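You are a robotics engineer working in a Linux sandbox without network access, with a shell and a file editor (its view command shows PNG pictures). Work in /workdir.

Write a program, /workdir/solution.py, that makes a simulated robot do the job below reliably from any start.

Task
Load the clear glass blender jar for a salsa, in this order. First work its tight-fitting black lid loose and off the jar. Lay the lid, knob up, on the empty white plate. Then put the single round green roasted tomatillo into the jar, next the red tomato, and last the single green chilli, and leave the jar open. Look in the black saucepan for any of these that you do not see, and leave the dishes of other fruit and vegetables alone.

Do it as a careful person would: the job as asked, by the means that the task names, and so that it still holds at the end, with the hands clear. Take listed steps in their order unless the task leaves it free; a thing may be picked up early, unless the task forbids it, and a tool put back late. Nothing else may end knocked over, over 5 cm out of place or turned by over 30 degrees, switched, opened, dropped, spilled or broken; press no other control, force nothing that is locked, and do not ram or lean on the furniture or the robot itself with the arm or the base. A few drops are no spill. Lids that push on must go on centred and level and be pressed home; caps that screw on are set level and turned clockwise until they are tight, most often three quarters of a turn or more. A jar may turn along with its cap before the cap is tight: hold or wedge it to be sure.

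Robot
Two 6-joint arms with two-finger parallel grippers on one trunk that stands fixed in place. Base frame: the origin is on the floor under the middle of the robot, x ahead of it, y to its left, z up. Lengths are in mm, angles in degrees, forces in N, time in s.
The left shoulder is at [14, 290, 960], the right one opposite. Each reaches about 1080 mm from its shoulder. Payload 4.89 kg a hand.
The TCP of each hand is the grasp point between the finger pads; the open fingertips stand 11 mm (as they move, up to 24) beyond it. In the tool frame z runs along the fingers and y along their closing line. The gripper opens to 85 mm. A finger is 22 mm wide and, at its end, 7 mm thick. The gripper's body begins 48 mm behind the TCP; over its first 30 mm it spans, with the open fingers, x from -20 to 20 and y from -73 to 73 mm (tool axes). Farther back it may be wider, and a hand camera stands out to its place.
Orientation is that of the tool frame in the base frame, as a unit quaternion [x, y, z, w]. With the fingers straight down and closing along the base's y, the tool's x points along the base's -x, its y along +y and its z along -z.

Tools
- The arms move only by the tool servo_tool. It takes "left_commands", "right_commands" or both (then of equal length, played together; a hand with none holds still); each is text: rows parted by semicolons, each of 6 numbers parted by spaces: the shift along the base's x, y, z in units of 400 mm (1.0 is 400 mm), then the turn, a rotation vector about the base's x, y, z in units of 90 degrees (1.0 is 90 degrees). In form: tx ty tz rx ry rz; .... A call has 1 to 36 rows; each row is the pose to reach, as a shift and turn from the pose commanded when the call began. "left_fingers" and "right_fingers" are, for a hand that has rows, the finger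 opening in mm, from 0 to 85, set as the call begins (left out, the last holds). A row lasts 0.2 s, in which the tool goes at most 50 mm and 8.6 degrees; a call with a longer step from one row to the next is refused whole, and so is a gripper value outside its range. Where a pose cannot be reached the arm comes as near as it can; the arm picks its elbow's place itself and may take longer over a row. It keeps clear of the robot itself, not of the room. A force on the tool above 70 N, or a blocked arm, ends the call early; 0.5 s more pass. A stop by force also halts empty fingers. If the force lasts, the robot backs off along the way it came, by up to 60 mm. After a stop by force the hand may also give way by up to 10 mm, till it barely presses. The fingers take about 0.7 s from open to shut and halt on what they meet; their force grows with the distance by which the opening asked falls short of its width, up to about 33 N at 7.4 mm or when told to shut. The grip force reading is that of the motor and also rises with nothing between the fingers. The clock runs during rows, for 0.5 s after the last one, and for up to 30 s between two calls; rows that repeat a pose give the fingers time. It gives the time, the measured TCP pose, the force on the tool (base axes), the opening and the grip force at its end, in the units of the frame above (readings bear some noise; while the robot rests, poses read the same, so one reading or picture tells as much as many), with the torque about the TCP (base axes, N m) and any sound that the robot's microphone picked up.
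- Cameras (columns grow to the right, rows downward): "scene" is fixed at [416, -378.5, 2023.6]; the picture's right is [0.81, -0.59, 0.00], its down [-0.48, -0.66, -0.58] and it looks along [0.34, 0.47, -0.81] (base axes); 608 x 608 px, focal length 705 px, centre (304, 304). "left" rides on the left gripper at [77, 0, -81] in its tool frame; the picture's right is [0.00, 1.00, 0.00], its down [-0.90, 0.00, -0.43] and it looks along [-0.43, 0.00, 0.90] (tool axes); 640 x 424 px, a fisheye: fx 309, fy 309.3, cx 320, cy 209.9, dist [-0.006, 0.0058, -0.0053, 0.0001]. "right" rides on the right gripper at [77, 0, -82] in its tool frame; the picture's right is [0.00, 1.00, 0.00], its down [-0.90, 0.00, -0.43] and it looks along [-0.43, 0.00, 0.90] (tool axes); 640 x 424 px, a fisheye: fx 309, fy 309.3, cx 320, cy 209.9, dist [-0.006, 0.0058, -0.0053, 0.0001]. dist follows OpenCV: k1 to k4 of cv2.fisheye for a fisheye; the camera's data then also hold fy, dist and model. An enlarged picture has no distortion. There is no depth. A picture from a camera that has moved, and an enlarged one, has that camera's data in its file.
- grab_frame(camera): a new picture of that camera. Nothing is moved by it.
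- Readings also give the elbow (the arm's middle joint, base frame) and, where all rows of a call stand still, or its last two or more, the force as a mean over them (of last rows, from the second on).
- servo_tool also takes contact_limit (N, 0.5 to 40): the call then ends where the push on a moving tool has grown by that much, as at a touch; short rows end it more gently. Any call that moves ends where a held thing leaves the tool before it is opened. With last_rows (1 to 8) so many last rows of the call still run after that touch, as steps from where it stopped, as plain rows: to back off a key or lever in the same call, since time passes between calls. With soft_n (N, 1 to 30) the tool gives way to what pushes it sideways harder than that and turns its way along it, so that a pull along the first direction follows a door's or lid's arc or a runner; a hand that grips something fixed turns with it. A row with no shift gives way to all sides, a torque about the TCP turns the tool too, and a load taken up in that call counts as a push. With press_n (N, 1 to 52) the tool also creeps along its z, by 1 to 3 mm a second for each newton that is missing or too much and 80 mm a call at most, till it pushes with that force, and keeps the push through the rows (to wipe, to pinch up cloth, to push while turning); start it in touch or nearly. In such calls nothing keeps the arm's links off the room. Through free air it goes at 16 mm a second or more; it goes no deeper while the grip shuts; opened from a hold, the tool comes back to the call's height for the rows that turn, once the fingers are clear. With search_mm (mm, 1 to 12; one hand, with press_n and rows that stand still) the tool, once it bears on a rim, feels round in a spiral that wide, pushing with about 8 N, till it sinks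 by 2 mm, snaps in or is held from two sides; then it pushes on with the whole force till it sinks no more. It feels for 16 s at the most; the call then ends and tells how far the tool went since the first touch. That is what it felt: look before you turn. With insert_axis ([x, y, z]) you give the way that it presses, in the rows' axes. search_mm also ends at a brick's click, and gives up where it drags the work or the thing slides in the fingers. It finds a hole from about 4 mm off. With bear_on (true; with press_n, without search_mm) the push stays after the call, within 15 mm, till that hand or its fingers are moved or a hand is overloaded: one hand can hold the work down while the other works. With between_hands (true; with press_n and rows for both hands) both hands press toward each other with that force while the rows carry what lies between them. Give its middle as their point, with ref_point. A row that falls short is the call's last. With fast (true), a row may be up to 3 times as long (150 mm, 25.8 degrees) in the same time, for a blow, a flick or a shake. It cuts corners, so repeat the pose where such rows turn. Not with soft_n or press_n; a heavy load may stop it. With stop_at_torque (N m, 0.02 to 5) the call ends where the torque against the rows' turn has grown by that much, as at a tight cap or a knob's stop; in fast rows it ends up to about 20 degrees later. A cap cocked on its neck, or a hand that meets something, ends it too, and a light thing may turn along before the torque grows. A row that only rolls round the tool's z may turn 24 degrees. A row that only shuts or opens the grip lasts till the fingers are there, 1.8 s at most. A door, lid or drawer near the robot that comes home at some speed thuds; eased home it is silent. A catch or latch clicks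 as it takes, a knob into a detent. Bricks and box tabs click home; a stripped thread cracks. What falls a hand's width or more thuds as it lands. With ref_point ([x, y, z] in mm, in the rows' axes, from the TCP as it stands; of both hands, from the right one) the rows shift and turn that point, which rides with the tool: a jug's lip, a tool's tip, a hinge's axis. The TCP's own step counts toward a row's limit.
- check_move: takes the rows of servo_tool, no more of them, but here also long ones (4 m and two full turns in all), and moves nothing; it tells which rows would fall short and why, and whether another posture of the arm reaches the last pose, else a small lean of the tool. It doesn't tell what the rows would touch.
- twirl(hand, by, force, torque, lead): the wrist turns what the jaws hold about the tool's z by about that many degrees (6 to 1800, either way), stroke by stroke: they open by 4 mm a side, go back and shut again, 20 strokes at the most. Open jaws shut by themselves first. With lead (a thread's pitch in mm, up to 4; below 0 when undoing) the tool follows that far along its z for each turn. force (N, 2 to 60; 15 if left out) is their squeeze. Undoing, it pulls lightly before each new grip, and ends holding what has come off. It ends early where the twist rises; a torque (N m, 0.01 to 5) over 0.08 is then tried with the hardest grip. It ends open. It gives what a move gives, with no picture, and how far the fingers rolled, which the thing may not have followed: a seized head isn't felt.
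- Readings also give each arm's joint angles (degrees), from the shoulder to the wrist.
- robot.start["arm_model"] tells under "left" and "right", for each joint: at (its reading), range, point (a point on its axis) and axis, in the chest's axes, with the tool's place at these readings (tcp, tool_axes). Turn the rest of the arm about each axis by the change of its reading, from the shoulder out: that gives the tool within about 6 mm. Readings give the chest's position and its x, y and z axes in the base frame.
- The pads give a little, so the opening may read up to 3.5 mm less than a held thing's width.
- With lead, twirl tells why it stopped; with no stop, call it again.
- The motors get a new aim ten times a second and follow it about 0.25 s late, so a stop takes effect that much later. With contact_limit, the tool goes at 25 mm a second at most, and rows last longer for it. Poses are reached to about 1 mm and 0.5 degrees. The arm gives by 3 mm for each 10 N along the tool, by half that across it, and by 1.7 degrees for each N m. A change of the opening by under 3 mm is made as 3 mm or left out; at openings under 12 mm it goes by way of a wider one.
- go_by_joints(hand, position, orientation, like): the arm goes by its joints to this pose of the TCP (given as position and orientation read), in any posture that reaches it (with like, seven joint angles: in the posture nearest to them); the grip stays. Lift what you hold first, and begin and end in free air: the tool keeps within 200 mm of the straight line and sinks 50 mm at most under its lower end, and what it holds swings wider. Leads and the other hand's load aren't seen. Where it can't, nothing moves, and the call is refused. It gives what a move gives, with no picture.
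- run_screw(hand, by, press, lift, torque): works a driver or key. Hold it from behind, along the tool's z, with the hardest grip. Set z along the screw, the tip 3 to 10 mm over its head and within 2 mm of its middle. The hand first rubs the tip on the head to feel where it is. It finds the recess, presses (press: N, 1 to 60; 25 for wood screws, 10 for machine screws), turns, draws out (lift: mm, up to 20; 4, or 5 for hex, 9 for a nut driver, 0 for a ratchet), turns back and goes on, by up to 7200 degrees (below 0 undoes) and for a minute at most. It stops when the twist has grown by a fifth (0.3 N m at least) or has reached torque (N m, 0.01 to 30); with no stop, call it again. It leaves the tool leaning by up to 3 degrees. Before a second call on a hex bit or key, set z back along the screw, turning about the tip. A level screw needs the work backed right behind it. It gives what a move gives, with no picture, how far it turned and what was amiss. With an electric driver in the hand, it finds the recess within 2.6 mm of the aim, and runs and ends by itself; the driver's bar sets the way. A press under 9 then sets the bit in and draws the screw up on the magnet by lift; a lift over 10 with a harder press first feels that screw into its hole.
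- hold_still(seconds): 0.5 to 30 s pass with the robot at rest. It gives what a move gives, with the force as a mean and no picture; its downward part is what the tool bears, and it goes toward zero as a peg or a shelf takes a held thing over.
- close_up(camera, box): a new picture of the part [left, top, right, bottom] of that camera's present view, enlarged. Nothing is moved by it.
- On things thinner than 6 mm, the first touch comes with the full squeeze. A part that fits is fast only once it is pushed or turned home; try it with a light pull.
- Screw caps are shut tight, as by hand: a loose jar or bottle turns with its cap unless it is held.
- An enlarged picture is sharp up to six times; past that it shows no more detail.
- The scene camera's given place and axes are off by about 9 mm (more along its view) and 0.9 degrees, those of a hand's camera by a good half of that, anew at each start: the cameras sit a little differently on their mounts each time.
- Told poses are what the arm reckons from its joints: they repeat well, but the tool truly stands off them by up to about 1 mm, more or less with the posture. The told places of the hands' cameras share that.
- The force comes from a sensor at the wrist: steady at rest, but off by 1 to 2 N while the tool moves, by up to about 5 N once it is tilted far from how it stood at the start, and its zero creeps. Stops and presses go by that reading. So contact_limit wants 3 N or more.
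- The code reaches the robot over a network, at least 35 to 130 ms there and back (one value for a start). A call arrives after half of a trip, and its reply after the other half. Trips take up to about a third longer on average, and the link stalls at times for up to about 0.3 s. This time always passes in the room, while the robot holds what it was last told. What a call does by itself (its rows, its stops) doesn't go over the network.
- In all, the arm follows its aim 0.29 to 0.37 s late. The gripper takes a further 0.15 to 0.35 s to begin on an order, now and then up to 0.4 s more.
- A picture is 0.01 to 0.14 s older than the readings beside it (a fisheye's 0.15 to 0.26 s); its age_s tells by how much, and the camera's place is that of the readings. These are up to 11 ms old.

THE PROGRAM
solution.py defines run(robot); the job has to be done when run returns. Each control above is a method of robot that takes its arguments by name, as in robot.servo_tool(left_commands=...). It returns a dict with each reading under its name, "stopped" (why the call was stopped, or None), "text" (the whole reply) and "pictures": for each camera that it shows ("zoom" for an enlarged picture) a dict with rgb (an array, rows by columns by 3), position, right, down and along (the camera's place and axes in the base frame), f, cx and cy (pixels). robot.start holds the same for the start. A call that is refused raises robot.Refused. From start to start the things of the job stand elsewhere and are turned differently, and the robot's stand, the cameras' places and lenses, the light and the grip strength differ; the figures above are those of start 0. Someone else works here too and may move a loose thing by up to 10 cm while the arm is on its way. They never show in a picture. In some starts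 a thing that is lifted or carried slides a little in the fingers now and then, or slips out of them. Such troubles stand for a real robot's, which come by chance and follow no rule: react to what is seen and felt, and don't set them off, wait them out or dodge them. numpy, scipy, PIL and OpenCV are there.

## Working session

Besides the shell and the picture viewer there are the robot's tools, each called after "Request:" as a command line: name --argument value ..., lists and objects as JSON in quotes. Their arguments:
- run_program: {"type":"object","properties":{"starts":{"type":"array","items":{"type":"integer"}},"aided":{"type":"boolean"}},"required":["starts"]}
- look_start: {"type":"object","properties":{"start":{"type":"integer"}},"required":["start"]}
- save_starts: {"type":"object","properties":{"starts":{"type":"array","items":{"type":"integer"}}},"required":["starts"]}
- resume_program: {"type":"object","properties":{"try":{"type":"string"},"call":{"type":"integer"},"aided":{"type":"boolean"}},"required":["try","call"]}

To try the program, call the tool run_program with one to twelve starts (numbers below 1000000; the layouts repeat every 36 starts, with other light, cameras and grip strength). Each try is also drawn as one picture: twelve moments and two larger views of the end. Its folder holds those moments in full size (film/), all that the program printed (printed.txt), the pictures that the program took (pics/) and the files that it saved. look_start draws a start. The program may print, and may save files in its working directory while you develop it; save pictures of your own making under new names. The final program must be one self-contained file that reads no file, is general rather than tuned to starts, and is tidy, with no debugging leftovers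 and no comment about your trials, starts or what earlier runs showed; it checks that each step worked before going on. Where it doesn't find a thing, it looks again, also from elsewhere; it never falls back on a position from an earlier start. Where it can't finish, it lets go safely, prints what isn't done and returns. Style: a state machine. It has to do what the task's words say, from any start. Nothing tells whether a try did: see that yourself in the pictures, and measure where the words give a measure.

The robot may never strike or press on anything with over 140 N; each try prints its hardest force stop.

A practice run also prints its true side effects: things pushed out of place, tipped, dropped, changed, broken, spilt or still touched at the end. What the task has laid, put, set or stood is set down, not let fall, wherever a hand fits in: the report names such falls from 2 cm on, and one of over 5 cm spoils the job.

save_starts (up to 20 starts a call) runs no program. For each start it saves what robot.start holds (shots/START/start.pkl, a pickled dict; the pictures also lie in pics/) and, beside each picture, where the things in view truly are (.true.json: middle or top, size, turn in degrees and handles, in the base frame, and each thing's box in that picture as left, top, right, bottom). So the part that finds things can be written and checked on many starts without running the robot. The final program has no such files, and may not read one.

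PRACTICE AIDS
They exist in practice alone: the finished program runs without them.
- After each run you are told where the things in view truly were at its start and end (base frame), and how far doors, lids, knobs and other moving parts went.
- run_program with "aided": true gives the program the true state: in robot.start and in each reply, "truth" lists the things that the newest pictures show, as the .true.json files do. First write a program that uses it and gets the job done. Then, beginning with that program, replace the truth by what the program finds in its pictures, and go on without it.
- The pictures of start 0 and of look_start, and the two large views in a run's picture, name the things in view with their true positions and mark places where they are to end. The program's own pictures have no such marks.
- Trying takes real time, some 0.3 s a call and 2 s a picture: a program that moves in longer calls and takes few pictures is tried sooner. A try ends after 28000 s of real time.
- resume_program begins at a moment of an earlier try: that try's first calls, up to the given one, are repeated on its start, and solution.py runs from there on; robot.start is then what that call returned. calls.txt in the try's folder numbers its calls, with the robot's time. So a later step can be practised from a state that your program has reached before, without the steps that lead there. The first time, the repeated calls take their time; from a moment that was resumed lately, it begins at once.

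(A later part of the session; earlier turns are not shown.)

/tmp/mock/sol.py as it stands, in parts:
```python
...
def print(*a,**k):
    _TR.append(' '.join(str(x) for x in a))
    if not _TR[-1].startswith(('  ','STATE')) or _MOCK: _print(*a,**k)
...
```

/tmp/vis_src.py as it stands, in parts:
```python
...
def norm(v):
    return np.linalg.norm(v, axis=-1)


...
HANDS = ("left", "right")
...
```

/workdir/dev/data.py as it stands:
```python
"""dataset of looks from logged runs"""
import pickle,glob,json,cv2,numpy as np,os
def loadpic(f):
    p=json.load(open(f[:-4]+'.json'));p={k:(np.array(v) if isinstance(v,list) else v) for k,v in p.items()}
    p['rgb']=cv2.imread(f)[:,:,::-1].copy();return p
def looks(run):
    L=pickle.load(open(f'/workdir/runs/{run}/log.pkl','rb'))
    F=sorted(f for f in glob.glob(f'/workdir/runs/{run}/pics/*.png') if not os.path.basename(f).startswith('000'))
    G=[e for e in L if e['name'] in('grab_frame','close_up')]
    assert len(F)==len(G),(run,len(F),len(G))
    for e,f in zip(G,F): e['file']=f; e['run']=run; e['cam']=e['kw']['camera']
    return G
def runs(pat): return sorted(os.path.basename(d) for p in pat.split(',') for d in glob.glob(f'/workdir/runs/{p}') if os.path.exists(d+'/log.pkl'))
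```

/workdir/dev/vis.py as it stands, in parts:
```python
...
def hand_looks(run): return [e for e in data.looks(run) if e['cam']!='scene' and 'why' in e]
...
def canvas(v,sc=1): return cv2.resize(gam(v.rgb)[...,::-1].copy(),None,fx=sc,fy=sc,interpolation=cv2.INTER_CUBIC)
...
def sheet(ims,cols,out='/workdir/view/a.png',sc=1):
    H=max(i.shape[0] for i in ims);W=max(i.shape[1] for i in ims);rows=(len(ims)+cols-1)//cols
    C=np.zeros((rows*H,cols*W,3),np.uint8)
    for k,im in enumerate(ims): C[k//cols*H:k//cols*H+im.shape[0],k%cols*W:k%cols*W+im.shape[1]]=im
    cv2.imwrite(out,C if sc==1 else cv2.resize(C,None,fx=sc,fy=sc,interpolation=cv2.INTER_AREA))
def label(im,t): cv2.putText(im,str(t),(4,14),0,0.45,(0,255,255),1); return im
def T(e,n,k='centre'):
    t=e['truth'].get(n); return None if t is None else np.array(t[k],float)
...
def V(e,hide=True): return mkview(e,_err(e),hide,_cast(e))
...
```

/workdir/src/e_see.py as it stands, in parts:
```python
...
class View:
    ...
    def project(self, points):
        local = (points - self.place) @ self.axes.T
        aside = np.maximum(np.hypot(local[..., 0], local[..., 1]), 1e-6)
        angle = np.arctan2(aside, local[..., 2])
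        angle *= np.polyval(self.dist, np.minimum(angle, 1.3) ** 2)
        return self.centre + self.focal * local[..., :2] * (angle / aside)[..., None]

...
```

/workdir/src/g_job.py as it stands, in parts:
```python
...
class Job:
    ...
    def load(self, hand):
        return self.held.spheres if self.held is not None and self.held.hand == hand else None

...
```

Request:
run_program --starts '[217,218,220,221,223,224,225,226,227,228,230,231]' --aided true

```text
start 217: the program ran to its end; ended at 255 s after 165 calls; force stops 0; side effects: none; picture: runs/037_start217/film.png
truly, at the start (base frame, mm): blender jar middle [710.0, 115.0, 1017.0], turned -87.0 degrees; blender lid middle [709.0, 139.0, 1150.0], turned -87.0 degrees; enamel plate middle [845.0, 348.0, 911.0], turned 84.0 degrees; roasted tomatillo middle [889.0, -285.0, 964.0], turned -93.0 degrees; plum tomato middle [851.0, -205.0, 972.0], turned -95.0 degrees; jalapeno chilli middle [870.0, 38.0, 911.0], turned 110.0 degrees
truly, at the end (base frame, mm): blender jar middle [710.0, 115.0, 1017.0], turned -87.0 degrees; blender lid middle [847.0, 346.0, 927.0], turned -97.0 degrees; enamel plate middle [845.0, 348.0, 911.0], turned 84.0 degrees; roasted tomatillo middle [722.0, 115.0, 937.0], turned 24.0 degrees; plum tomato middle [694.0, 153.0, 950.0], turned -127.0 degrees; jalapeno chilli middle [710.0, 112.0, 963.0], turned 1.0 degrees; saucepan middle [903.0, -308.0, 1005.0], turned -52.0 degrees
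truly, parts that move: blender rotor turns from 0 (shut) to 360 (open) degrees: -0 at the start, -0.9 to 0.1 on the way, -0.7 at the end; oven knob turns from 0 (shut) to 240 (open) degrees: 0 at the start, 0 to 0 on the way, 0 at the end; oven light button slides from 0 (shut) to 4 (open) mm: -0 at the start, -0 to -0 on the way, -0 at the end; front left burner knob turns from 0 (shut) to 160 (open) degrees: 0 at the start, 0 to 0 on the way, 0 at the end; pot drawer slides from 0 (shut) to 350 (open) mm: 0 at the start, 0 to 0 on the way, 0 at the end; pan drawer slides from 0 (shut) to 350 (open) mm: 0 at the start, 0 to 0 on the way, 0 at the end; back left burner knob turns from 0 (shut) to 160 (open) degrees: 0 at the start, 0 to 0 on the way, 0 at the end; centre burner knob turns from 0 (shut) to 160 (open) degrees: 0 at the start, 0 to 0 on the way, 0 at the end
The jar is loaded and open.
END clock 255 calls 165 cpu 42 troubles 0

start 218: the program ran to its end; ended at 251 s after 191 calls; force stops 0; side effects: none; picture: runs/037_start218/film.png
truly, at the start (base frame, mm): blender jar middle [746.0, 113.0, 1017.0], turned -38.0 degrees; blender lid middle [727.0, 128.0, 1150.0], turned -38.0 degrees; enamel plate middle [809.0, 379.0, 911.0], turned -92.0 degrees; roasted tomatillo middle [889.0, -334.0, 964.0], turned -93.0 degrees; plum tomato middle [851.0, -255.0, 972.0], turned -95.0 degrees; jalapeno chilli middle [969.0, 308.0, 911.0], turned -22.0 degrees
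truly, at the end (base frame, mm): blender jar middle [745.0, 117.0, 1017.0], turned -38.0 degrees; blender lid middle [809.0, 379.0, 927.0], turned -78.0 degrees; enamel plate middle [809.0, 379.0, 911.0], turned -92.0 degrees; roasted tomatillo middle [718.0, 154.0, 935.0], turned -93.0 degrees; plum tomato middle [743.0, 119.0, 948.0], turned -120.0 degrees; jalapeno chilli middle [712.0, 132.0, 953.0], turned -111.0 degrees
truly, parts that move: blender rotor turns from 0 (shut) to 360 (open) degrees: -0 at the start, -0 to 4.7 on the way, 4.7 at the end; pot drawer slides from 0 (shut) to 350 (open) mm: 0 at the start, 0 to 0 on the way, 0 at the end; oven knob turns from 0 (shut) to 240 (open) degrees: 0 at the start, 0 to 0 on the way, 0 at the end; oven light button slides from 0 (shut) to 4 (open) mm: -0 at the start, -0 to -0 on the way, -0 at the end; pan drawer slides from 0 (shut) to 350 (open) mm: 0 at the start, 0 to 0 on the way, 0 at the end; front left burner knob turns from 0 (shut) to 160 (open) degrees: 0 at the start, 0 to 0 on the way, 0 at the end; back left burner knob turns from 0 (shut) to 160 (open) degrees: 0 at the start, 0 to 0 on the way, 0 at the end; centre burner knob turns from 0 (shut) to 160 (open) degrees: 0 at the start, 0 to 0 on the way, 0 at the end
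The jar is loaded and open.
END clock 251 calls 191 cpu 43 troubles 0

start 220: the program ran to its end; ended at 262 s after 187 calls; force stops 0; side effects: none; picture: runs/037_start220/film.png
truly, at the start (base frame, mm): blender jar middle [878.0, 292.0, 1017.0], turned -13.0 degrees; blender lid middle [854.0, 298.0, 1150.0], turned -13.0 degrees; enamel plate middle [765.0, 709.0, 911.0], turned -152.0 degrees; roasted tomatillo middle [889.0, -285.0, 964.0], turned -93.0 degrees; plum tomato middle [851.0, -205.0, 972.0], turned -95.0 degrees; jalapeno chilli middle [994.0, 487.0, 911.0], turned -88.0 degrees
truly, at the end (base frame, mm): blender jar middle [875.0, 293.0, 1017.0], turned -12.0 degrees; blender lid middle [765.0, 709.0, 927.0], turned -101.0 degrees; enamel plate middle [765.0, 709.0, 911.0], turned -152.0 degrees; roasted tomatillo middle [874.0, 296.0, 935.0], turned -61.0 degrees; plum tomato middle [842.0, 277.0, 954.0], turned 134.0 degrees; jalapeno chilli middle [833.0, 316.0, 946.0], turned -147.0 degrees; saucepan middle [903.0, -308.0, 1005.0], turned -52.0 degrees
truly, parts that move: blender rotor turns from 0 (shut) to 360 (open) degrees: -0 at the start, -22.9 to -0 on the way, -22.8 at the end; pot drawer slides from 0 (shut) to 350 (open) mm: 0 at the start, 0 to 0 on the way, 0 at the end; oven knob turns from 0 (shut) to 240 (open) degrees: 0 at the start, 0 to 0 on the way, 0 at the end; pan drawer slides from 0 (shut) to 350 (open) mm: 0 at the start, 0 to 0 on the way, 0 at the end; oven light button slides from 0 (shut) to 4 (open) mm: -0 at the start, -0 to -0 on the way, -0 at the end; front left burner knob turns from 0 (shut) to 160 (open) degrees: 0 at the start, 0 to 0 on the way, 0 at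 the end; back left burner knob turns from 0 (shut) to 160 (open) degrees: 0 at the start, 0 to 0 on the way, 0 at the end; centre burner knob turns from 0 (shut) to 160 (open) degrees: 0 at the start, 0 to 0 on the way, 0 at the end
The jar is loaded and open.
END clock 261 calls 187 cpu 39 troubles 0

start 221: the program ran to its end; ended at 228 s after 161 calls; force stops 0; side effects: none; picture: runs/037_start221/film.png
truly, at the start (base frame, mm): blender jar middle [798.0, 82.0, 1017.0], turned -159.0 degrees; blender lid middle [820.0, 91.0, 1150.0], turned -159.0 degrees; enamel plate middle [795.0, 455.0, 911.0], turned 149.0 degrees; roasted tomatillo middle [889.0, -285.0, 964.0], turned -93.0 degrees; plum tomato middle [851.0, -205.0, 972.0], turned -95.0 degrees; jalapeno chilli middle [853.0, 258.0, 911.0], turned 4.0 degrees
truly, at the end (base frame, mm): blender jar middle [798.0, 83.0, 1017.0], turned -159.0 degrees; blender lid middle [795.0, 456.0, 927.0], turned -159.0 degrees; enamel plate middle [795.0, 455.0, 911.0], turned 149.0 degrees; roasted tomatillo middle [816.0, 63.0, 938.0], turned 98.0 degrees; plum tomato middle [824.0, 110.0, 949.0], turned 173.0 degrees; jalapeno chilli middle [788.0, 73.0, 957.0], turned -102.0 degrees; saucepan middle [903.0, -308.0, 1005.0], turned -52.0 degrees
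truly, parts that move: blender rotor turns from 0 (shut) to 360 (open) degrees: -0 at the start, -0.2 to -0 on the way, -0.2 at the end; oven knob turns from 0 (shut) to 240 (open) degrees: 0 at the start, 0 to 0 on the way, 0 at the end; oven light button slides from 0 (shut) to 4 (open) mm: -0 at the start, -0 to -0 on the way, -0 at the end; pot drawer slides from 0 (shut) to 350 (open) mm: 0 at the start, 0 to 0 on the way, 0 at the end; pan drawer slides from 0 (shut) to 350 (open) mm: 0 at the start, 0 to 0 on the way, 0 at the end; front left burner knob turns from 0 (shut) to 160 (open) degrees: 0 at the start, 0 to 0 on the way, 0 at the end; back left burner knob turns from 0 (shut) to 160 (open) degrees: 0 at the start, 0 to 0 on the way, 0 at the end; centre burner knob turns from 0 (shut) to 160 (open) degrees: 0 at the start, 0 to 0 on the way, 0 at the end
The jar is loaded and open.
END clock 228 calls 161 cpu 39 troubles 0

start 223: the program ran to its end; ended at 242 s after 163 calls; force stops 0; side effects: none; picture: runs/037_start223/film.png
truly, at the start (base frame, mm): blender jar middle [686.0, 28.0, 1017.0], turned -137.0 degrees; blender lid middle [704.0, 45.0, 1150.0], turned -137.0 degrees; enamel plate middle [791.0, 421.0, 911.0], turned 136.0 degrees; roasted tomatillo middle [839.0, -335.0, 964.0], turned -93.0 degrees; plum tomato middle [801.0, -255.0, 972.0], turned -95.0 degrees; jalapeno chilli middle [951.0, 220.0, 911.0], turned -8.0 degrees
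truly, at the end (base frame, mm): blender jar middle [686.0, 29.0, 1017.0], turned -137.0 degrees; blender lid middle [790.0, 419.0, 927.0], turned -137.0 degrees; enamel plate middle [791.0, 421.0, 911.0], turned 136.0 degrees; roasted tomatillo middle [695.0, 73.0, 939.0], turned 34.0 degrees; plum tomato middle [712.0, 26.0, 950.0], turned -149.0 degrees; jalapeno chilli middle [690.0, 53.0, 953.0], turned 38.0 degrees; saucepan middle [853.0, -358.0, 1005.0], turned -52.0 degrees
truly, parts that move: blender rotor turns from 0 (shut) to 360 (open) degrees: -0 at the start, -0 to 4.6 on the way, 4.6 at the end; oven knob turns from 0 (shut) to 240 (open) degrees: 0 at the start, 0 to 0 on the way, 0 at the end; oven light button slides from 0 (shut) to 4 (open) mm: -0 at the start, -0 to -0 on the way, -0 at the end; front left burner knob turns from 0 (shut) to 160 (open) degrees: 0 at the start, 0 to 0 on the way, 0 at the end; pot drawer slides from 0 (shut) to 350 (open) mm: 0 at the start, 0 to 0 on the way, 0 at the end; pan drawer slides from 0 (shut) to 350 (open) mm: 0 at the start, 0 to 0 on the way, 0 at the end; back left burner knob turns from 0 (shut) to 160 (open) degrees: 0 at the start, 0 to 0 on the way, 0 at the end
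The jar is loaded and open.
END clock 242 calls 163 cpu 46 troubles 0

start 224: the program ran to its end; ended at 233 s after 167 calls; force stops 0; side effects: none; picture: runs/037_start224/film.png
truly, at the start (base frame, mm): blender jar middle [831.0, 123.0, 1017.0], turned -92.0 degrees; blender lid middle [832.0, 147.0, 1150.0], turned -92.0 degrees; enamel plate middle [861.0, 685.0, 911.0], turned -70.0 degrees; roasted tomatillo middle [889.0, -285.0, 964.0], turned -93.0 degrees; plum tomato middle [851.0, -205.0, 972.0], turned -95.0 degrees; jalapeno chilli middle [899.0, 408.0, 911.0], turned 45.0 degrees
truly, at the end (base frame, mm): blender jar middle [831.0, 122.0, 1017.0], turned -92.0 degrees; blender lid middle [860.0, 684.0, 927.0], turned -51.0 degrees; enamel plate middle [861.0, 685.0, 911.0], turned -70.0 degrees; roasted tomatillo middle [856.0, 145.0, 935.0], turned -39.0 degrees; plum tomato middle [816.0, 161.0, 952.0], turned 50.0 degrees; jalapeno chilli middle [845.0, 122.0, 950.0], turned 12.0 degrees; saucepan middle [903.0, -308.0, 1005.0], turned -52.0 degrees
truly, parts that move: blender rotor turns from 0 (shut) to 360 (open) degrees: -0 at the start, -1.9 to -0 on the way, -1.9 at the end; oven knob turns from 0 (shut) to 240 (open) degrees: 0 at the start, 0 to 0 on the way, 0 at the end; oven light button slides from 0 (shut) to 4 (open) mm: -0 at the start, -0 to -0 on the way, -0 at the end; pot drawer slides from 0 (shut) to 350 (open) mm: 0 at the start, 0 to 0 on the way, 0 at the end; pan drawer slides from 0 (shut) to 350 (open) mm: 0 at the start, 0 to 0 on the way, 0 at the end; front left burner knob turns from 0 (shut) to 160 (open) degrees: 0 at the start, 0 to 0 on the way, 0 at the end;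 back left burner knob turns from 0 (shut) to 160 (open) degrees: 0 at the start, 0 to 0 on the way, 0 at the end; centre burner knob turns from 0 (shut) to 160 (open) degrees: 0 at the start, 0 to 0 on the way, 0 at the end
The jar is loaded and open.
END clock 232 calls 167 cpu 38 troubles 0

start 225: the program ran to its end; ended at 240 s after 157 calls; force stops 0; side effects: none; picture: runs/037_start225/film.png
truly, at the start (base frame, mm): blender jar middle [855.0, 121.0, 1017.0], turned -158.0 degrees; blender lid middle [877.0, 131.0, 1150.0], turned -158.0 degrees; enamel plate middle [877.0, 702.0, 911.0], turned 179.0 degrees; roasted tomatillo middle [889.0, -285.0, 964.0], turned -93.0 degrees; plum tomato middle [851.0, -205.0, 972.0], turned -95.0 degrees; jalapeno chilli middle [917.0, 322.0, 911.0], turned 88.0 degrees
truly, at the end (base frame, mm): blender jar middle [855.0, 121.0, 1017.0], turned -158.0 degrees; blender lid middle [879.0, 702.0, 927.0], turned -128.0 degrees; enamel plate middle [877.0, 702.0, 911.0], turned 179.0 degrees; roasted tomatillo middle [854.0, 133.0, 936.0], turned 1.0 degrees; plum tomato middle [898.0, 122.0, 948.0], turned -112.0 degrees; jalapeno chilli middle [872.0, 147.0, 947.0], turned 50.0 degrees; saucepan middle [903.0, -308.0, 1005.0], turned -52.0 degrees
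truly, parts that move: hood light switch slides from 0 (shut) to 35 (open) mm: 0 at the start, 0 to 0 on the way, 0 at the end; blender rotor turns from 0 (shut) to 360 (open) degrees: -0 at the start, -8.2 to 0.4 on the way, -8.2 at the end; oven knob turns from 0 (shut) to 240 (open) degrees: 0 at the start, 0 to 0 on the way, 0 at the end; oven light button slides from 0 (shut) to 4 (open) mm: -0 at the start, -0 to -0 on the way, -0 at the end; pot drawer slides from 0 (shut) to 350 (open) mm: 0 at the start, 0 to 0 on the way, 0 at the end; pan drawer slides from 0 (shut) to 350 (open) mm: 0 at the start, 0 to 0 on the way, 0 at the end; front left burner knob turns from 0 (shut) to 160 (open) degrees: 0 at the start, 0 to 0 on the way, 0 at the end
The jar is loaded and open.
END clock 239 calls 157 cpu 36 troubles 0

start 226: the program ran to its end; ended at 242 s after 161 calls; force stops 0; side effects: none; picture: runs/037_start226/film.png
truly, at the start (base frame, mm): blender jar middle [753.0, 122.0, 1017.0], turned 176.0 degrees; blender lid middle [777.0, 120.0, 1150.0], turned 176.0 degrees; enamel plate middle [865.0, 536.0, 911.0], turned -66.0 degrees; roasted tomatillo middle [889.0, -285.0, 964.0], turned -93.0 degrees; plum tomato middle [851.0, -205.0, 972.0], turned -95.0 degrees; jalapeno chilli middle [1015.0, 31.0, 911.0], turned -102.0 degrees
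truly, at the end (base frame, mm): blender jar middle [753.0, 121.0, 1017.0], turned 175.0 degrees; blender lid middle [866.0, 536.0, 927.0], turned -175.0 degrees; enamel plate middle [865.0, 536.0, 911.0], turned -66.0 degrees; roasted tomatillo middle [794.0, 102.0, 936.0], turned -139.0 degrees; plum tomato middle [759.0, 130.0, 952.0], turned -116.0 degrees; jalapeno chilli middle [807.0, 120.0, 950.0], turned -69.0 degrees; saucepan middle [903.0, -308.0, 1005.0], turned -52.0 degrees
truly, parts that move: blender rotor turns from 0 (shut) to 360 (open) degrees: -0 at the start, -0 to 11 on the way, 11 at the end; oven knob turns from 0 (shut) to 240 (open) degrees: 0 at the start, 0 to 0 on the way, 0 at the end; pot drawer slides from 0 (shut) to 350 (open) mm: 0 at the start, 0 to 0 on the way, 0 at the end; oven light button slides from 0 (shut) to 4 (open) mm: -0 at the start, -0 to -0 on the way, -0 at the end; pan drawer slides from 0 (shut) to 350 (open) mm: 0 at the start, 0 to 0 on the way, 0 at the end; front left burner knob turns from 0 (shut) to 160 (open) degrees: 0 at the start, 0 to 0 on the way, 0 at the end
The jar is loaded and open.
END clock 241 calls 161 cpu 48 troubles 0

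start 227: the program ran to its end; ended at 305 s after 221 calls; force stops 0; side effects: none; picture: runs/037_start227/film.png
truly, at the start (base frame, mm): blender jar middle [834.0, 163.0, 1017.0], turned -126.0 degrees; blender lid middle [848.0, 183.0, 1150.0], turned -126.0 degrees; enamel plate middle [786.0, 616.0, 911.0], turned 158.0 degrees; roasted tomatillo middle [889.0, -285.0, 964.0], turned -93.0 degrees; plum tomato middle [851.0, -205.0, 972.0], turned -95.0 degrees; jalapeno chilli middle [1041.0, 200.0, 911.0], turned -166.0 degrees
truly, at the end (base frame, mm): blender jar middle [836.0, 163.0, 1017.0], turned -126.0 degrees; blender lid middle [785.0, 617.0, 927.0], turned -126.0 degrees; enamel plate middle [786.0, 616.0, 911.0], turned 158.0 degrees; roasted tomatillo middle [825.0, 177.0, 938.0], turned -73.0 degrees; plum tomato middle [871.0, 190.0, 948.0], turned 123.0 degrees; jalapeno chilli middle [843.0, 168.0, 955.0], turned 108.0 degrees; saucepan middle [903.0, -308.0, 1005.0], turned -52.0 degrees
truly, parts that move: blender rotor turns from 0 (shut) to 360 (open) degrees: -0 at the start, -0 to 3.7 on the way, 3.7 at the end; pot drawer slides from 0 (shut) to 350 (open) mm: 0 at the start, 0 to 0 on the way, 0 at the end; pan drawer slides from 0 (shut) to 350 (open) mm: 0 at the start, 0 to 0 on the way, 0 at the end; oven knob turns from 0 (shut) to 240 (open) degrees: 0 at the start, 0 to 0 on the way, 0 at the end; oven light button slides from 0 (shut) to 4 (open) mm: -0 at the start, -0 to -0 on the way, -0 at the end; front left burner knob turns from 0 (shut) to 160 (open) degrees: 0 at the start, 0 to 0 on the way, 0 at the end
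The jar is loaded and open.
END clock 305 calls 221 cpu 50 troubles 0

start 228: the program ran to its end; ended at 243 s after 164 calls; force stops 0; side effects: plum tomato broken; picture: runs/037_start228/film.png
truly, at the start (base frame, mm): blender jar middle [913.0, 66.0, 1017.0], turned -81.0 degrees; blender lid middle [909.0, 90.0, 1150.0], turned -81.0 degrees; enamel plate middle [926.0, 581.0, 911.0], turned 106.0 degrees; roasted tomatillo middle [939.0, -335.0, 964.0], turned -93.0 degrees; plum tomato middle [901.0, -255.0, 972.0], turned -95.0 degrees; jalapeno chilli middle [950.0, 321.0, 911.0], turned 90.0 degrees
truly, at the end (base frame, mm): blender jar middle [914.0, 65.0, 1017.0], turned -81.0 degrees; blender lid middle [924.0, 583.0, 927.0], turned -71.0 degrees; enamel plate middle [926.0, 581.0, 911.0], turned 106.0 degrees; roasted tomatillo middle [900.0, 111.0, 939.0], turned -78.0 degrees; plum tomato middle [932.0, 87.0, 948.0], turned -106.0 degrees; jalapeno chilli middle [899.0, 56.0, 948.0], turned 166.0 degrees
truly, parts that move: blender rotor turns from 0 (shut) to 360 (open) degrees: -0 at the start, -0 to 1.8 on the way, 1.6 at the end; oven knob turns from 0 (shut) to 240 (open) degrees: 0 at the start, 0 to 0 on the way, 0 at the end; oven light button slides from 0 (shut) to 4 (open) mm: -0 at the start, -0 to -0 on the way, -0 at the end; pot drawer slides from 0 (shut) to 350 (open) mm: 0 at the start, 0 to 0 on the way, 0 at the end; pan drawer slides from 0 (shut) to 350 (open) mm: 0 at the start, 0 to 0 on the way, 0 at the end; front left burner knob turns from 0 (shut) to 160 (open) degrees: 0 at the start, 0 to 0 on the way, 0 at the end; back left burner knob turns from 0 (shut) to 160 (open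) degrees: 0 at the start, 0 to 0 on the way, 0 at the end; centre burner knob turns from 0 (shut) to 160 (open) degrees: 0 at the start, 0 to 0 on the way, 0 at the end
The jar is loaded and open.
END clock 242 calls 164 cpu 31 troubles 0

start 230: the program ran to its end; ended at 274 s after 195 calls; force stops 0; side effects: plum tomato broken; picture: runs/037_start230/film.png
truly, at the start (base frame, mm): blender jar middle [769.0, 111.0, 1017.0], turned -3.0 degrees; blender lid middle [745.0, 113.0, 1150.0], turned -3.0 degrees; enamel plate middle [786.0, 548.0, 911.0], turned -41.0 degrees; roasted tomatillo middle [889.0, -285.0, 964.0], turned -93.0 degrees; plum tomato middle [851.0, -205.0, 972.0], turned -95.0 degrees; jalapeno chilli middle [936.0, 184.0, 911.0], turned -97.0 degrees
truly, at the end (base frame, mm): blender jar middle [786.0, 175.0, 1017.0], turned 2.0 degrees; blender lid middle [787.0, 547.0, 927.0], turned -67.0 degrees; enamel plate middle [786.0, 548.0, 911.0], turned -41.0 degrees; roasted tomatillo middle [783.0, 169.0, 935.0], turned -91.0 degrees; plum tomato middle [742.0, 183.0, 946.0], turned -114.0 degrees; jalapeno chilli middle [789.0, 174.0, 963.0], turned -93.0 degrees; saucepan middle [903.0, -308.0, 1005.0], turned -52.0 degrees
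truly, parts that move: blender rotor turns from 0 (shut) to 360 (open) degrees: -0 at the start, -1.6 to -0 on the way, -1.6 at the end; pot drawer slides from 0 (shut) to 350 (open) mm: 0 at the start, 0 to 0 on the way, 0 at the end; oven knob turns from 0 (shut) to 240 (open) degrees: 0 at the start, 0 to 0 on the way, 0 at the end; oven light button slides from 0 (shut) to 4 (open) mm: -0 at the start, -0 to -0 on the way, -0 at the end; pan drawer slides from 0 (shut) to 350 (open) mm: 0 at the start, 0 to 0 on the way, 0 at the end; front left burner knob turns from 0 (shut) to 160 (open) degrees: 0 at the start, 0 to 0 on the way, 0 at the end; back left burner knob turns from 0 (shut) to 160 (open) degrees: 0 at the start, 0 to 0 on the way, 0 at the end; centre burner knob turns from 0 (shut) to 160 (open) degrees: 0 at the start, 0 to 0 on the way, 0 at the end
The jar is loaded and open.
END clock 273 calls 195 cpu 42 troubles 0

start 231: the program ran to its end; ended at 269 s after 193 calls; force stops 0; side effects: plum tomato broken; picture: runs/037_start231/film.png
truly, at the start (base frame, mm): blender jar middle [774.0, 42.0, 1017.0], turned 96.0 degrees; blender lid middle [777.0, 18.0, 1150.0], turned 96.0 degrees; enamel plate middle [879.0, 575.0, 911.0], turned 75.0 degrees; roasted tomatillo middle [889.0, -335.0, 964.0], turned -93.0 degrees; plum tomato middle [851.0, -255.0, 972.0], turned -95.0 degrees; jalapeno chilli middle [841.0, 337.0, 911.0], turned -110.0 degrees
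truly, at the end (base frame, mm): blender jar middle [861.0, 21.0, 1017.0], turned 92.0 degrees; blender lid middle [878.0, 576.0, 927.0], turned -176.0 degrees; enamel plate middle [879.0, 575.0, 911.0], turned 75.0 degrees; roasted tomatillo middle [842.0, -19.0, 936.0], turned -120.0 degrees; plum tomato middle [887.0, 2.0, 956.0], turned 27.0 degrees; jalapeno chilli middle [846.0, 17.0, 938.0], turned -149.0 degrees
truly, parts that move: blender rotor turns from 0 (shut) to 360 (open) degrees: -0 at the start, -0.7 to -0 on the way, -0.7 at the end; oven knob turns from 0 (shut) to 240 (open) degrees: 0 at the start, 0 to 0 on the way, 0 at the end; pot drawer slides from 0 (shut) to 350 (open) mm: 0 at the start, 0 to 0 on the way, 0 at the end; oven light button slides from 0 (shut) to 4 (open) mm: -0 at the start, -0 to -0 on the way, -0 at the end; pan drawer slides from 0 (shut) to 350 (open) mm: 0 at the start, 0 to 0 on the way, 0 at the end; front left burner knob turns from 0 (shut) to 160 (open) degrees: 0 at the start, 0 to 0 on the way, 0 at the end; back left burner knob turns from 0 (shut) to 160 (open) degrees: 0 at the start, 0 to 0 on the way, 0 at the end; centre burner knob turns from 0 (shut) to 160 (open) degrees: 0 at the start, 0 to 0 on the way, 0 at the end
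The jar is loaded and open.
END clock 269 calls 193 cpu 42 troubles 0
```

```bash
cd /workdir && cat > dev/t1.py <<'E'
exec(open('/workdir/dev/vis.py').read())
np.set_printoptions(precision=0,suppress=True,linewidth=200)
O=[]
for run in data.runs(sys.argv[1]):
    L=[e for e in pickle.load(open(f'/workdir/runs/{run}/log.pkl','rb')) if e['name']=='servo_tool']
    for i,e in enumerate(L):
        for h in HANDS:
            f=e['kw'].get(h+'_fingers')
            if f is not None and abs(f-41.3)<0.01 and norm(np.array(e['r'][h+'_position'])-e['truth']['plum tomato']['centre'])<40:
                j=next(k for k in range(i+1,len(L)) if L[k]['kw'].get(h+'_fingers',0)>50)
                F=[x['r'][h+'_grip_force'] for x in L[i:j]]; op=[x['r'][h+'_opening'] for x in L[i:j]]
                O.append((max(F),run,h[0],F[0],op[0],min(op),L[i-1]['r'][h+'_grip_force'],L[j-1]['truth']['plum tomato']['centre'][2],L[j]['truth']['plum tomato']['centre'][2],L[j]['r'].get('heard')))
for o in sorted(O,reverse=True)[:int(sys.argv[2])]: print(*o)
print(len(O),np.percentile([o[0] for o in O],[0,25,50,75,100]))
print([o for o in O if o[1] in('037_start228','037_start230','037_start231')])
E
python dev/t1.py '02[56]*,03*' 14; for s in 228 230; do grep -n -A16 "find_item tomato" runs/037_start$s/trace.txt | tail -17 | cut -c1-200; done
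```

```text
15.1 030_start179 r 14.6 44.4 44.4 0.0 1154.0 947.0 thud
14.5 037_start228 r 14.2 44.4 44.0 0.3 1140.0 948.0 thud, thud
14.5 030_start150 r 14.5 46.8 45.2 0.2 1153.0 949.0 thud
14.4 034_start197 r 14.2 45.6 45.6 0.1 1124.0 949.0 None
14.3 026_start93 r 14.3 45.4 44.6 0.1 1125.0 948.0 thud
14.2 036_start244 r 14.2 44.9 44.4 0.0 1127.0 947.0 None
14.2 030_start161 r 13.8 44.1 44.1 0.1 1125.0 952.0 thud
14.2 030_start154 r 14.2 44.8 44.8 0.1 1124.0 950.0 thud
14.0 034_start172 r 13.4 45.1 45.1 0.1 1127.0 952.0 None
14.0 030_start171 r 13.5 44.8 44.8 0.0 1124.0 950.0 thud
13.9 036_start219 r 13.3 45.6 45.6 0.1 1156.0 952.0 None
13.9 034_start161 r 13.9 44.5 44.1 0.1 1125.0 956.0 None
13.8 026_start63 r 13.8 44.4 44.4 0.0 1125.0 947.0 None
13.6 036_start242 r 13.6 45.6 45.6 0.1 1156.0 949.0 thud
84 [ 6.  9. 11. 12. 15.]
[(14.5, '037_start228', 'r', 14.2, 44.4, 44.0, 0.3, 1140.0, 948.0, 'thud, thud'), (6.2, '037_start230', 'r', 6.2, 44.1, 42.8, 0.1, 1123.0, 947.0, 'thud'), (8.9, '037_start231', 'r', 1.6, 47.9, 38.4, 0.1, 1125.0, 956.0, 'thud'), (8.9, '037_start231', 'r', 0.0, 41.7, 38.4, 1.6, 1125.0, 956.0, 'thud')]
104:  SEE find_item tomato [ 898.8 -254.9  972. ] yaw 85 0.66 err 2
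105-  #108 163.9 r rows4 {'contact_limit': 6.0} [898.0, -254.9, 980.2] F [0.4, 0.0, -0.9] op 70.4 0.1  
106-  #109 166.0 r rows1 {'right_fingers': 50.0} [898.0, -255.0, 979.9] F [-0.2, -0.2, -0.7] op 50.0 0.0 in row 1 (right hand): the held thing left the tool; the commanded  
107-  #110 167.1 r rows1 {'right_fingers': 50.0} [897.9, -255.0, 979.8] F [-0.5, -0.4, -0.9] op 50.0 0.3  
108-  #111 169.2 r rows1 {'right_fingers': 41.3} [897.8, -254.9, 980.5] F [0.0, -0.3, 2.1] op 44.4 14.2  
109-  #113 171.1 r rows5  [892.5, -249.3, 1068.4] F [-0.1, -0.1, -1.8] op 44.4 14.5   | tomato [894, -250, 1060] y-94 t67
110-STATE deliver t=171
111-  #115 175.3 r rows13  [905.5, 82.8, 1199.7] F [-0.5, 0.0, -1.3] op 44.0 13.2   | tomato [910, 88, 1194] y-146 t64
112-  #116 grab_frame left
113-  #117 grab_frame right
114-  SEE find_jar  [908.   87.9 900. ]  0.54 err 3
115-  #119 179.4 r rows4 {'contact_limit': 6.0} [904.7, 81.4, 1144.8] F [-0.4, 1.0, -0.6] op 44.0 13.0   | tomato [909, 86, 1140] y-147 t64
116-  #120 180.7 r rows1 {'right_fingers': 58.4} [904.6, 81.4, 1145.0] F [-0.5, 1.1, 0.1] op 59.2 0.1  thud, thud | tomatillo [900, 111, 939] y-77 t67 tomato [932, 87, 948] y-106 t128
117-  #122 182.4 r rows4  [904.0, 82.5, 1200.3] F [-0.8, 0.7, 0.3] op 59.2 0.0  
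118-STATE peek t=182
119-  #124 187.7 r rows21 {'right_fingers': 85.0} [500.1, -449.9, 1339.3] F [-0.4, 0.6, -0.2] op 85.2 0.1  
120-  #126 193.3 l rows23 {'left_fingers': 85.0} [897.6, 85.8, 1193.4] F [0.1, -1.7, 0.8] op 84.8 0.1  
133:  SEE find_item tomato [ 848.9 -205.   972. ] yaw 85 0.68 err 2
134-  #138 194.2 r rows2  [850.1, -212.5, 1056.7] F [-0.1, -0.1, 0.0] op 69.9 0.0  
135-  #140 198.4 r rows4 {'contact_limit': 6.0} [849.4, -205.7, 978.7] F [-0.2, -0.1, -0.1] op 69.9 0.0  
136-  #141 199.9 r rows1 {'right_fingers': 50.0} [849.4, -205.7, 978.8] F [0.1, -0.1, 0.0] op 50.0 0.1  
137-  #142 201.8 r rows1 {'right_fingers': 41.3} [849.3, -205.9, 979.4] F [0.2, 0.0, -0.1] op 44.1 6.2  
138-  #144 203.7 r rows5  [849.6, -213.3, 1068.3] F [-0.5, -0.3, -1.2] op 42.8 4.0   | tomato [850, -214, 1058] y-89 t72
139-STATE deliver t=204
140-  #146 208.3 r rows13  [758.5, 171.8, 1202.0] F [-0.3, 0.1, -1.5] op 42.8 4.2   | tomato [762, 175, 1193] y-131 t70
141-  #147 grab_frame left
142-  #148 grab_frame right
143-  SEE find_jar  [761.  173.7 900. ]  0.51 err 1
144-  #150 213.0 r rows4 {'contact_limit': 6.0} [759.3, 170.2, 1131.1] F [-0.7, 0.7, -1.7] op 42.8 3.4   | tomato [763, 174, 1123] y-132 t69
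145-  #151 214.3 r rows1 {'right_fingers': 58.1} [759.3, 170.1, 1131.2] F [-0.9, 0.7, -1.0] op 58.4 0.2  thud | tomatillo [784, 170, 935] y-92 t29 tomato [742, 183, 947] y-115 t148
146-  #153 216.2 r rows5  [759.4, 169.9, 1201.5] F [-0.7, 0.2, -1.4] op 58.4 0.0  
147-STATE peek t=216
148-  #155 221.4 r rows20 {'right_fingers': 85.0} [499.7, -449.8, 1339.5] F [-0.5, 0.8, -1.2] op 85.3 0.0  
149-  #157 226.1 l rows18 {'left_fingers': 85.0} [705.0, 125.5, 1190.7] F [-1.4, -0.3, -0.3] op 85.3 0.0  
```

```bash
cd /workdir && grep -n -A16 "find_item tomato " runs/037_start231/trace.txt | tail -17 | cut -c1-200; ls -la --time-style=full-iso runs/037*/film.png | cut -c30-; cat > dev/t2.py <<'E'
exec(open('/workdir/dev/vis.py').read())
ims=[]
for run in sys.argv[1:]:
    G=[e for e in hand_looks(run) if e['state']=='peek']
    for e in G[1:3]:
        v=V(e); u=v.project(T(e,'plum tomato')).astype(int); im=canvas(v)
        ims.append(label(cv2.resize(im[max(u[1]-60,0):u[1]+60,max(u[0]-60,0):u[0]+60],(300,300),interpolation=cv2.INTER_CUBIC),run))
sheet(ims,4)
E
python dev/t2.py 037_start228 037_start230 037_start231 037_start227; python - <<'E'
import pickle
for r in ('037_start228','037_start230','037_start227'):
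    L=pickle.load(open(f'/workdir/runs/{r}/log.pkl','rb')); print(L[0]['truth']['plum tomato']); print(L[-1]['truth']['plum tomato'])
E
```

```text
131:  SEE find_item tomato [ 850.4 -254.3  972. ] yaw 80 0.65 err 1
132-  #136 197.0 r rows4 {'contact_limit': 6.0} [850.0, -254.4, 979.6] F [-0.2, 1.3, 0.4] op 70.3 0.2  
133-  #137 198.5 r rows1 {'right_fingers': 50.0} [850.0, -254.4, 979.6] F [-0.2, 1.1, 0.4] op 50.4 0.1  
134-  #138 200.5 r rows1 {'right_fingers': 41.3} [850.0, -254.5, 979.8] F [-0.1, 0.8, 0.5] op 47.9 1.6 in row 1 (right hand): the held thing left the tool; the commanded  
135-  #139 201.4 r rows1 {'right_fingers': 41.3} [849.9, -254.6, 979.9] F [0.1, 0.9, 0.4] op 41.7 0.0  
136-  #140 202.7 r rows1 {'right_fingers': 36.0} [850.2, -254.5, 980.2] F [0.2, 0.9, 1.3] op 38.4 8.9  
137-  #142 204.5 r rows5  [851.0, -263.0, 1069.1] F [-0.2, 1.2, -0.9] op 38.4 8.9   | tomato [850, -263, 1061] y-95 t67
138-STATE deliver t=204
139-  #144 209.2 r rows13  [858.6, -5.3, 1201.8] F [-1.2, 2.5, -1.2] op 38.4 8.7   | tomato [860, -3, 1194] y-127 t67
140-  #145 grab_frame left
141-  #146 grab_frame right
142-  SEE find_jar  [861.4  -4.6 900. ]  0.56 err 2
143-  #148 211.1 r rows3  [859.2, -7.6, 1191.9] F [-1.1, 2.6, -1.0] op 38.4 8.8   | tomato [861, -5, 1185] y-127 t67
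144-  #150 214.5 r rows4 {'contact_limit': 6.0} [859.0, -7.9, 1132.7] F [-1.0, 2.5, -1.1] op 38.4 8.8   | tomato [861, -6, 1125] y-128 t67
145-  #151 215.8 r rows1 {'right_fingers': 52.4} [859.0, -7.9, 1132.8] F [-1.0, 2.6, -0.3] op 52.9 0.0  thud | tomatillo [858, -25, 940] y-119 t85 tomato [887, 3, 956] y28 t87
146-  #153 217.6 r rows5  [859.3, -7.9, 1201.5] F [-1.2, 2.7, -0.5] op 52.9 0.1  
147-STATE peek t=218
130 1970-01-01 00:00:00.000000000 +0000 runs/037_start217/film.png
791 1970-01-01 00:00:00.000000000 +0000 runs/037_start218/film.png
157 1970-01-01 00:00:00.000000000 +0000 runs/037_start220/film.png
109 1970-01-01 00:00:00.000000000 +0000 runs/037_start221/film.png
218 1970-01-01 00:00:00.000000000 +0000 runs/037_start223/film.png
545 1970-01-01 00:00:00.000000000 +0000 runs/037_start224/film.png
851 1970-01-01 00:00:00.000000000 +0000 runs/037_start225/film.png
041 1970-01-01 00:00:00.000000000 +0000 runs/037_start226/film.png
523 1970-01-01 00:00:00.000000000 +0000 runs/037_start227/film.png
738 1970-01-01 00:00:00.000000000 +0000 runs/037_start228/film.png
102 1970-01-01 00:00:00.000000000 +0000 runs/037_start230/film.png
652 1970-01-01 00:00:00.000000000 +0000 runs/037_start231/film.png
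{'name': 'plum tomato', 'centre': [901.0, -255.0, 972.0], 'size': [72.0, 50.0, 50.0], 'yaw': -95.0, 'tilt': 67, 'foot_top_z': [939.0, 1005.0]}
{'name': 'plum tomato', 'centre': [932.0, 87.0, 948.0], 'size': [72.0, 50.0, 50.0], 'yaw': -106.0, 'tilt': 128, 'foot_top_z': [904.0, 993.0]}
{'name': 'plum tomato', 'centre': [851.0, -205.0, 972.0], 'size': [72.0, 50.0, 50.0], 'yaw': -95.0, 'tilt': 67, 'foot_top_z': [939.0, 1005.0]}
{'name': 'plum tomato', 'centre': [742.0, 183.0, 946.0], 'size': [72.0, 50.0, 50.0], 'yaw': -114.0, 'tilt': 149, 'foot_top_z': [908.0, 984.0]}
{'name': 'plum tomato', 'centre': [851.0, -205.0, 972.0], 'size': [72.0, 50.0, 50.0], 'yaw': -95.0, 'tilt': 67, 'foot_top_z': [939.0, 1005.0]}
{'name': 'plum tomato', 'centre': [871.0, 190.0, 948.0], 'size': [72.0, 50.0, 50.0], 'yaw': 123.0, 'tilt': 24, 'foot_top_z': [907.0, 988.0]}
```

View /workdir/view/a.png

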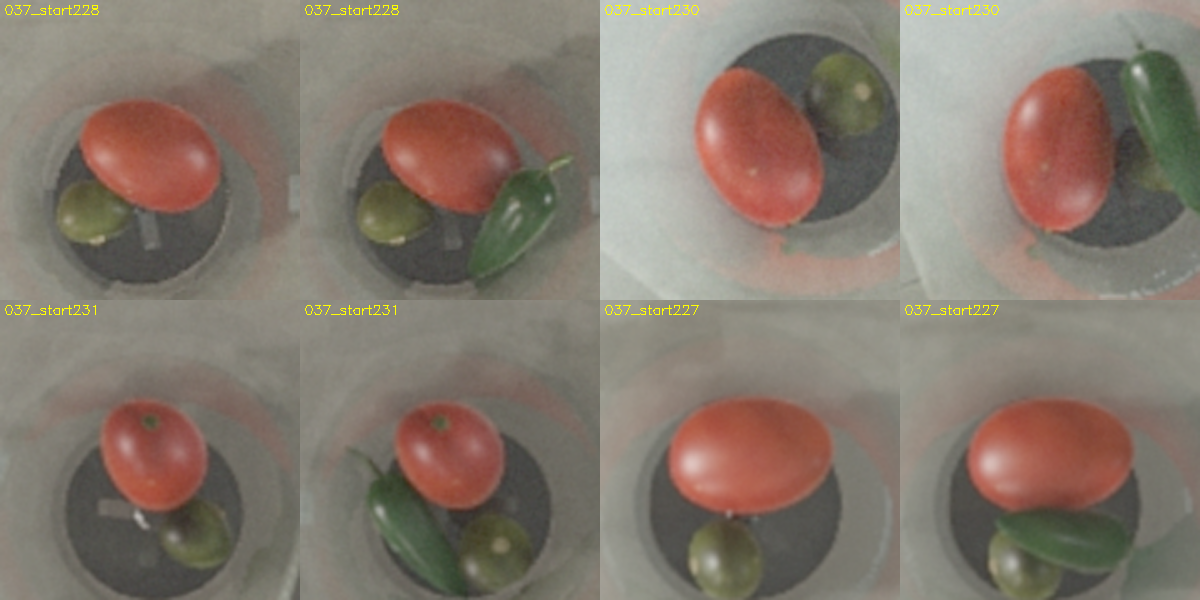

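Request:
run_program --starts '[227,229,230]' --aided true

```text
start 227: the program ran to its end; ended at 292 s after 222 calls; force stops 0; side effects: none; picture: runs/038_start227/film.png
truly, at the start (base frame, mm): blender jar middle [834.0, 163.0, 1017.0], turned -126.0 degrees; blender lid middle [848.0, 183.0, 1150.0], turned -126.0 degrees; enamel plate middle [786.0, 616.0, 911.0], turned 158.0 degrees; roasted tomatillo middle [889.0, -285.0, 964.0], turned -93.0 degrees; plum tomato middle [851.0, -205.0, 972.0], turned -95.0 degrees; jalapeno chilli middle [1041.0, 200.0, 911.0], turned -166.0 degrees
truly, at the end (base frame, mm): blender jar middle [836.0, 163.0, 1017.0], turned -126.0 degrees; blender lid middle [785.0, 615.0, 927.0], turned -126.0 degrees; enamel plate middle [786.0, 616.0, 911.0], turned 158.0 degrees; roasted tomatillo middle [826.0, 171.0, 940.0], turned -1.0 degrees; plum tomato middle [870.0, 187.0, 950.0], turned -77.0 degrees; jalapeno chilli middle [833.0, 187.0, 961.0], turned 119.0 degrees; saucepan middle [903.0, -308.0, 1005.0], turned -52.0 degrees
truly, parts that move: blender rotor turns from 0 (shut) to 360 (open) degrees: -0 at the start, -0 to 2.8 on the way, 2.8 at the end; pot drawer slides from 0 (shut) to 350 (open) mm: 0 at the start, 0 to 0 on the way, 0 at the end; pan drawer slides from 0 (shut) to 350 (open) mm: 0 at the start, 0 to 0 on the way, 0 at the end; oven knob turns from 0 (shut) to 240 (open) degrees: 0 at the start, 0 to 0 on the way, 0 at the end; oven light button slides from 0 (shut) to 4 (open) mm: -0 at the start, -0 to -0 on the way, -0 at the end; front left burner knob turns from 0 (shut) to 160 (open) degrees: 0 at the start, 0 to 0 on the way, 0 at the end
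The jar is loaded and open.
END clock 292 calls 222 cpu 34 troubles 0

start 229: the program ran to its end; ended at 260 s after 193 calls; force stops 0; side effects: none; picture: runs/038_start229/film.png
truly, at the start (base frame, mm): blender jar middle [881.0, 102.0, 1017.0], turned 40.0 degrees; blender lid middle [863.0, 87.0, 1150.0], turned 40.0 degrees; enamel plate middle [746.0, 662.0, 911.0], turned 178.0 degrees; roasted tomatillo middle [889.0, -284.0, 964.0], turned -93.0 degrees; plum tomato middle [851.0, -205.0, 972.0], turned -95.0 degrees; jalapeno chilli middle [919.0, 596.0, 911.0], turned 126.0 degrees
truly, at the end (base frame, mm): blender jar middle [876.0, 94.0, 1017.0], turned 40.0 degrees; blender lid middle [746.0, 663.0, 927.0], turned 155.0 degrees; enamel plate middle [746.0, 662.0, 911.0], turned 178.0 degrees; roasted tomatillo middle [844.0, 55.0, 938.0], turned -46.0 degrees; plum tomato middle [879.0, 82.0, 950.0], turned -80.0 degrees; jalapeno chilli middle [852.0, 65.0, 963.0], turned 111.0 degrees; saucepan middle [903.0, -308.0, 1005.0], turned -52.0 degrees
truly, parts that move: blender rotor turns from 0 (shut) to 360 (open) degrees: -0 at the start, -7.4 to 0.1 on the way, -7.4 at the end; pot drawer slides from 0 (shut) to 350 (open) mm: 0 at the start, 0 to 0 on the way, 0 at the end; oven knob turns from 0 (shut) to 240 (open) degrees: 0 at the start, 0 to 0 on the way, 0 at the end; oven light button slides from 0 (shut) to 4 (open) mm: -0 at the start, -0 to -0 on the way, -0 at the end; pan drawer slides from 0 (shut) to 350 (open) mm: 0 at the start, 0 to 0 on the way, 0 at the end; front left burner knob turns from 0 (shut) to 160 (open) degrees: 0 at the start, 0 to 0 on the way, 0 at the end; back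 left burner knob turns from 0 (shut) to 160 (open) degrees: 0 at the start, 0 to 0 on the way, 0 at the end; centre burner knob turns from 0 (shut) to 160 (open) degrees: 0 at the start, 0 to 0 on the way, 0 at the end
The jar is loaded and open.
END clock 260 calls 193 cpu 29 troubles 0

start 230: the program ran to its end; ended at 263 s after 195 calls; force stops 0; side effects: none; picture: runs/038_start230/film.png
truly, at the start (base frame, mm): blender jar middle [769.0, 111.0, 1017.0], turned -3.0 degrees; blender lid middle [745.0, 113.0, 1150.0], turned -3.0 degrees; enamel plate middle [786.0, 548.0, 911.0], turned -41.0 degrees; roasted tomatillo middle [889.0, -285.0, 964.0], turned -93.0 degrees; plum tomato middle [851.0, -205.0, 972.0], turned -95.0 degrees; jalapeno chilli middle [936.0, 184.0, 911.0], turned -97.0 degrees
truly, at the end (base frame, mm): blender jar middle [772.0, 116.0, 1017.0], turned -1.0 degrees; blender lid middle [788.0, 547.0, 927.0], turned -65.0 degrees; enamel plate middle [786.0, 548.0, 911.0], turned -41.0 degrees; roasted tomatillo middle [735.0, 95.0, 938.0], turned -152.0 degrees; plum tomato middle [741.0, 136.0, 949.0], turned 22.0 degrees; jalapeno chilli middle [777.0, 107.0, 942.0], turned -103.0 degrees; saucepan middle [903.0, -308.0, 1005.0], turned -52.0 degrees
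truly, parts that move: blender rotor turns from 0 (shut) to 360 (open) degrees: -0 at the start, -0 to 2.2 on the way, 2.1 at the end; pot drawer slides from 0 (shut) to 350 (open) mm: 0 at the start, 0 to 0 on the way, 0 at the end; oven knob turns from 0 (shut) to 240 (open) degrees: 0 at the start, 0 to 0 on the way, 0 at the end; oven light button slides from 0 (shut) to 4 (open) mm: -0 at the start, -0 to -0 on the way, -0 at the end; pan drawer slides from 0 (shut) to 350 (open) mm: 0 at the start, 0 to 0 on the way, 0 at the end; front left burner knob turns from 0 (shut) to 160 (open) degrees: 0 at the start, 0 to 0 on the way, 0 at the end; back left burner knob turns from 0 (shut) to 160 (open) degrees: 0 at the start, 0 to 0 on the way, 0 at the end; centre burner knob turns from 0 (shut) to 160 (open) degrees: 0 at the start, 0 to 0 on the way, 0 at the end
The jar is loaded and open.
END clock 262 calls 195 cpu 30 troubles 0
```

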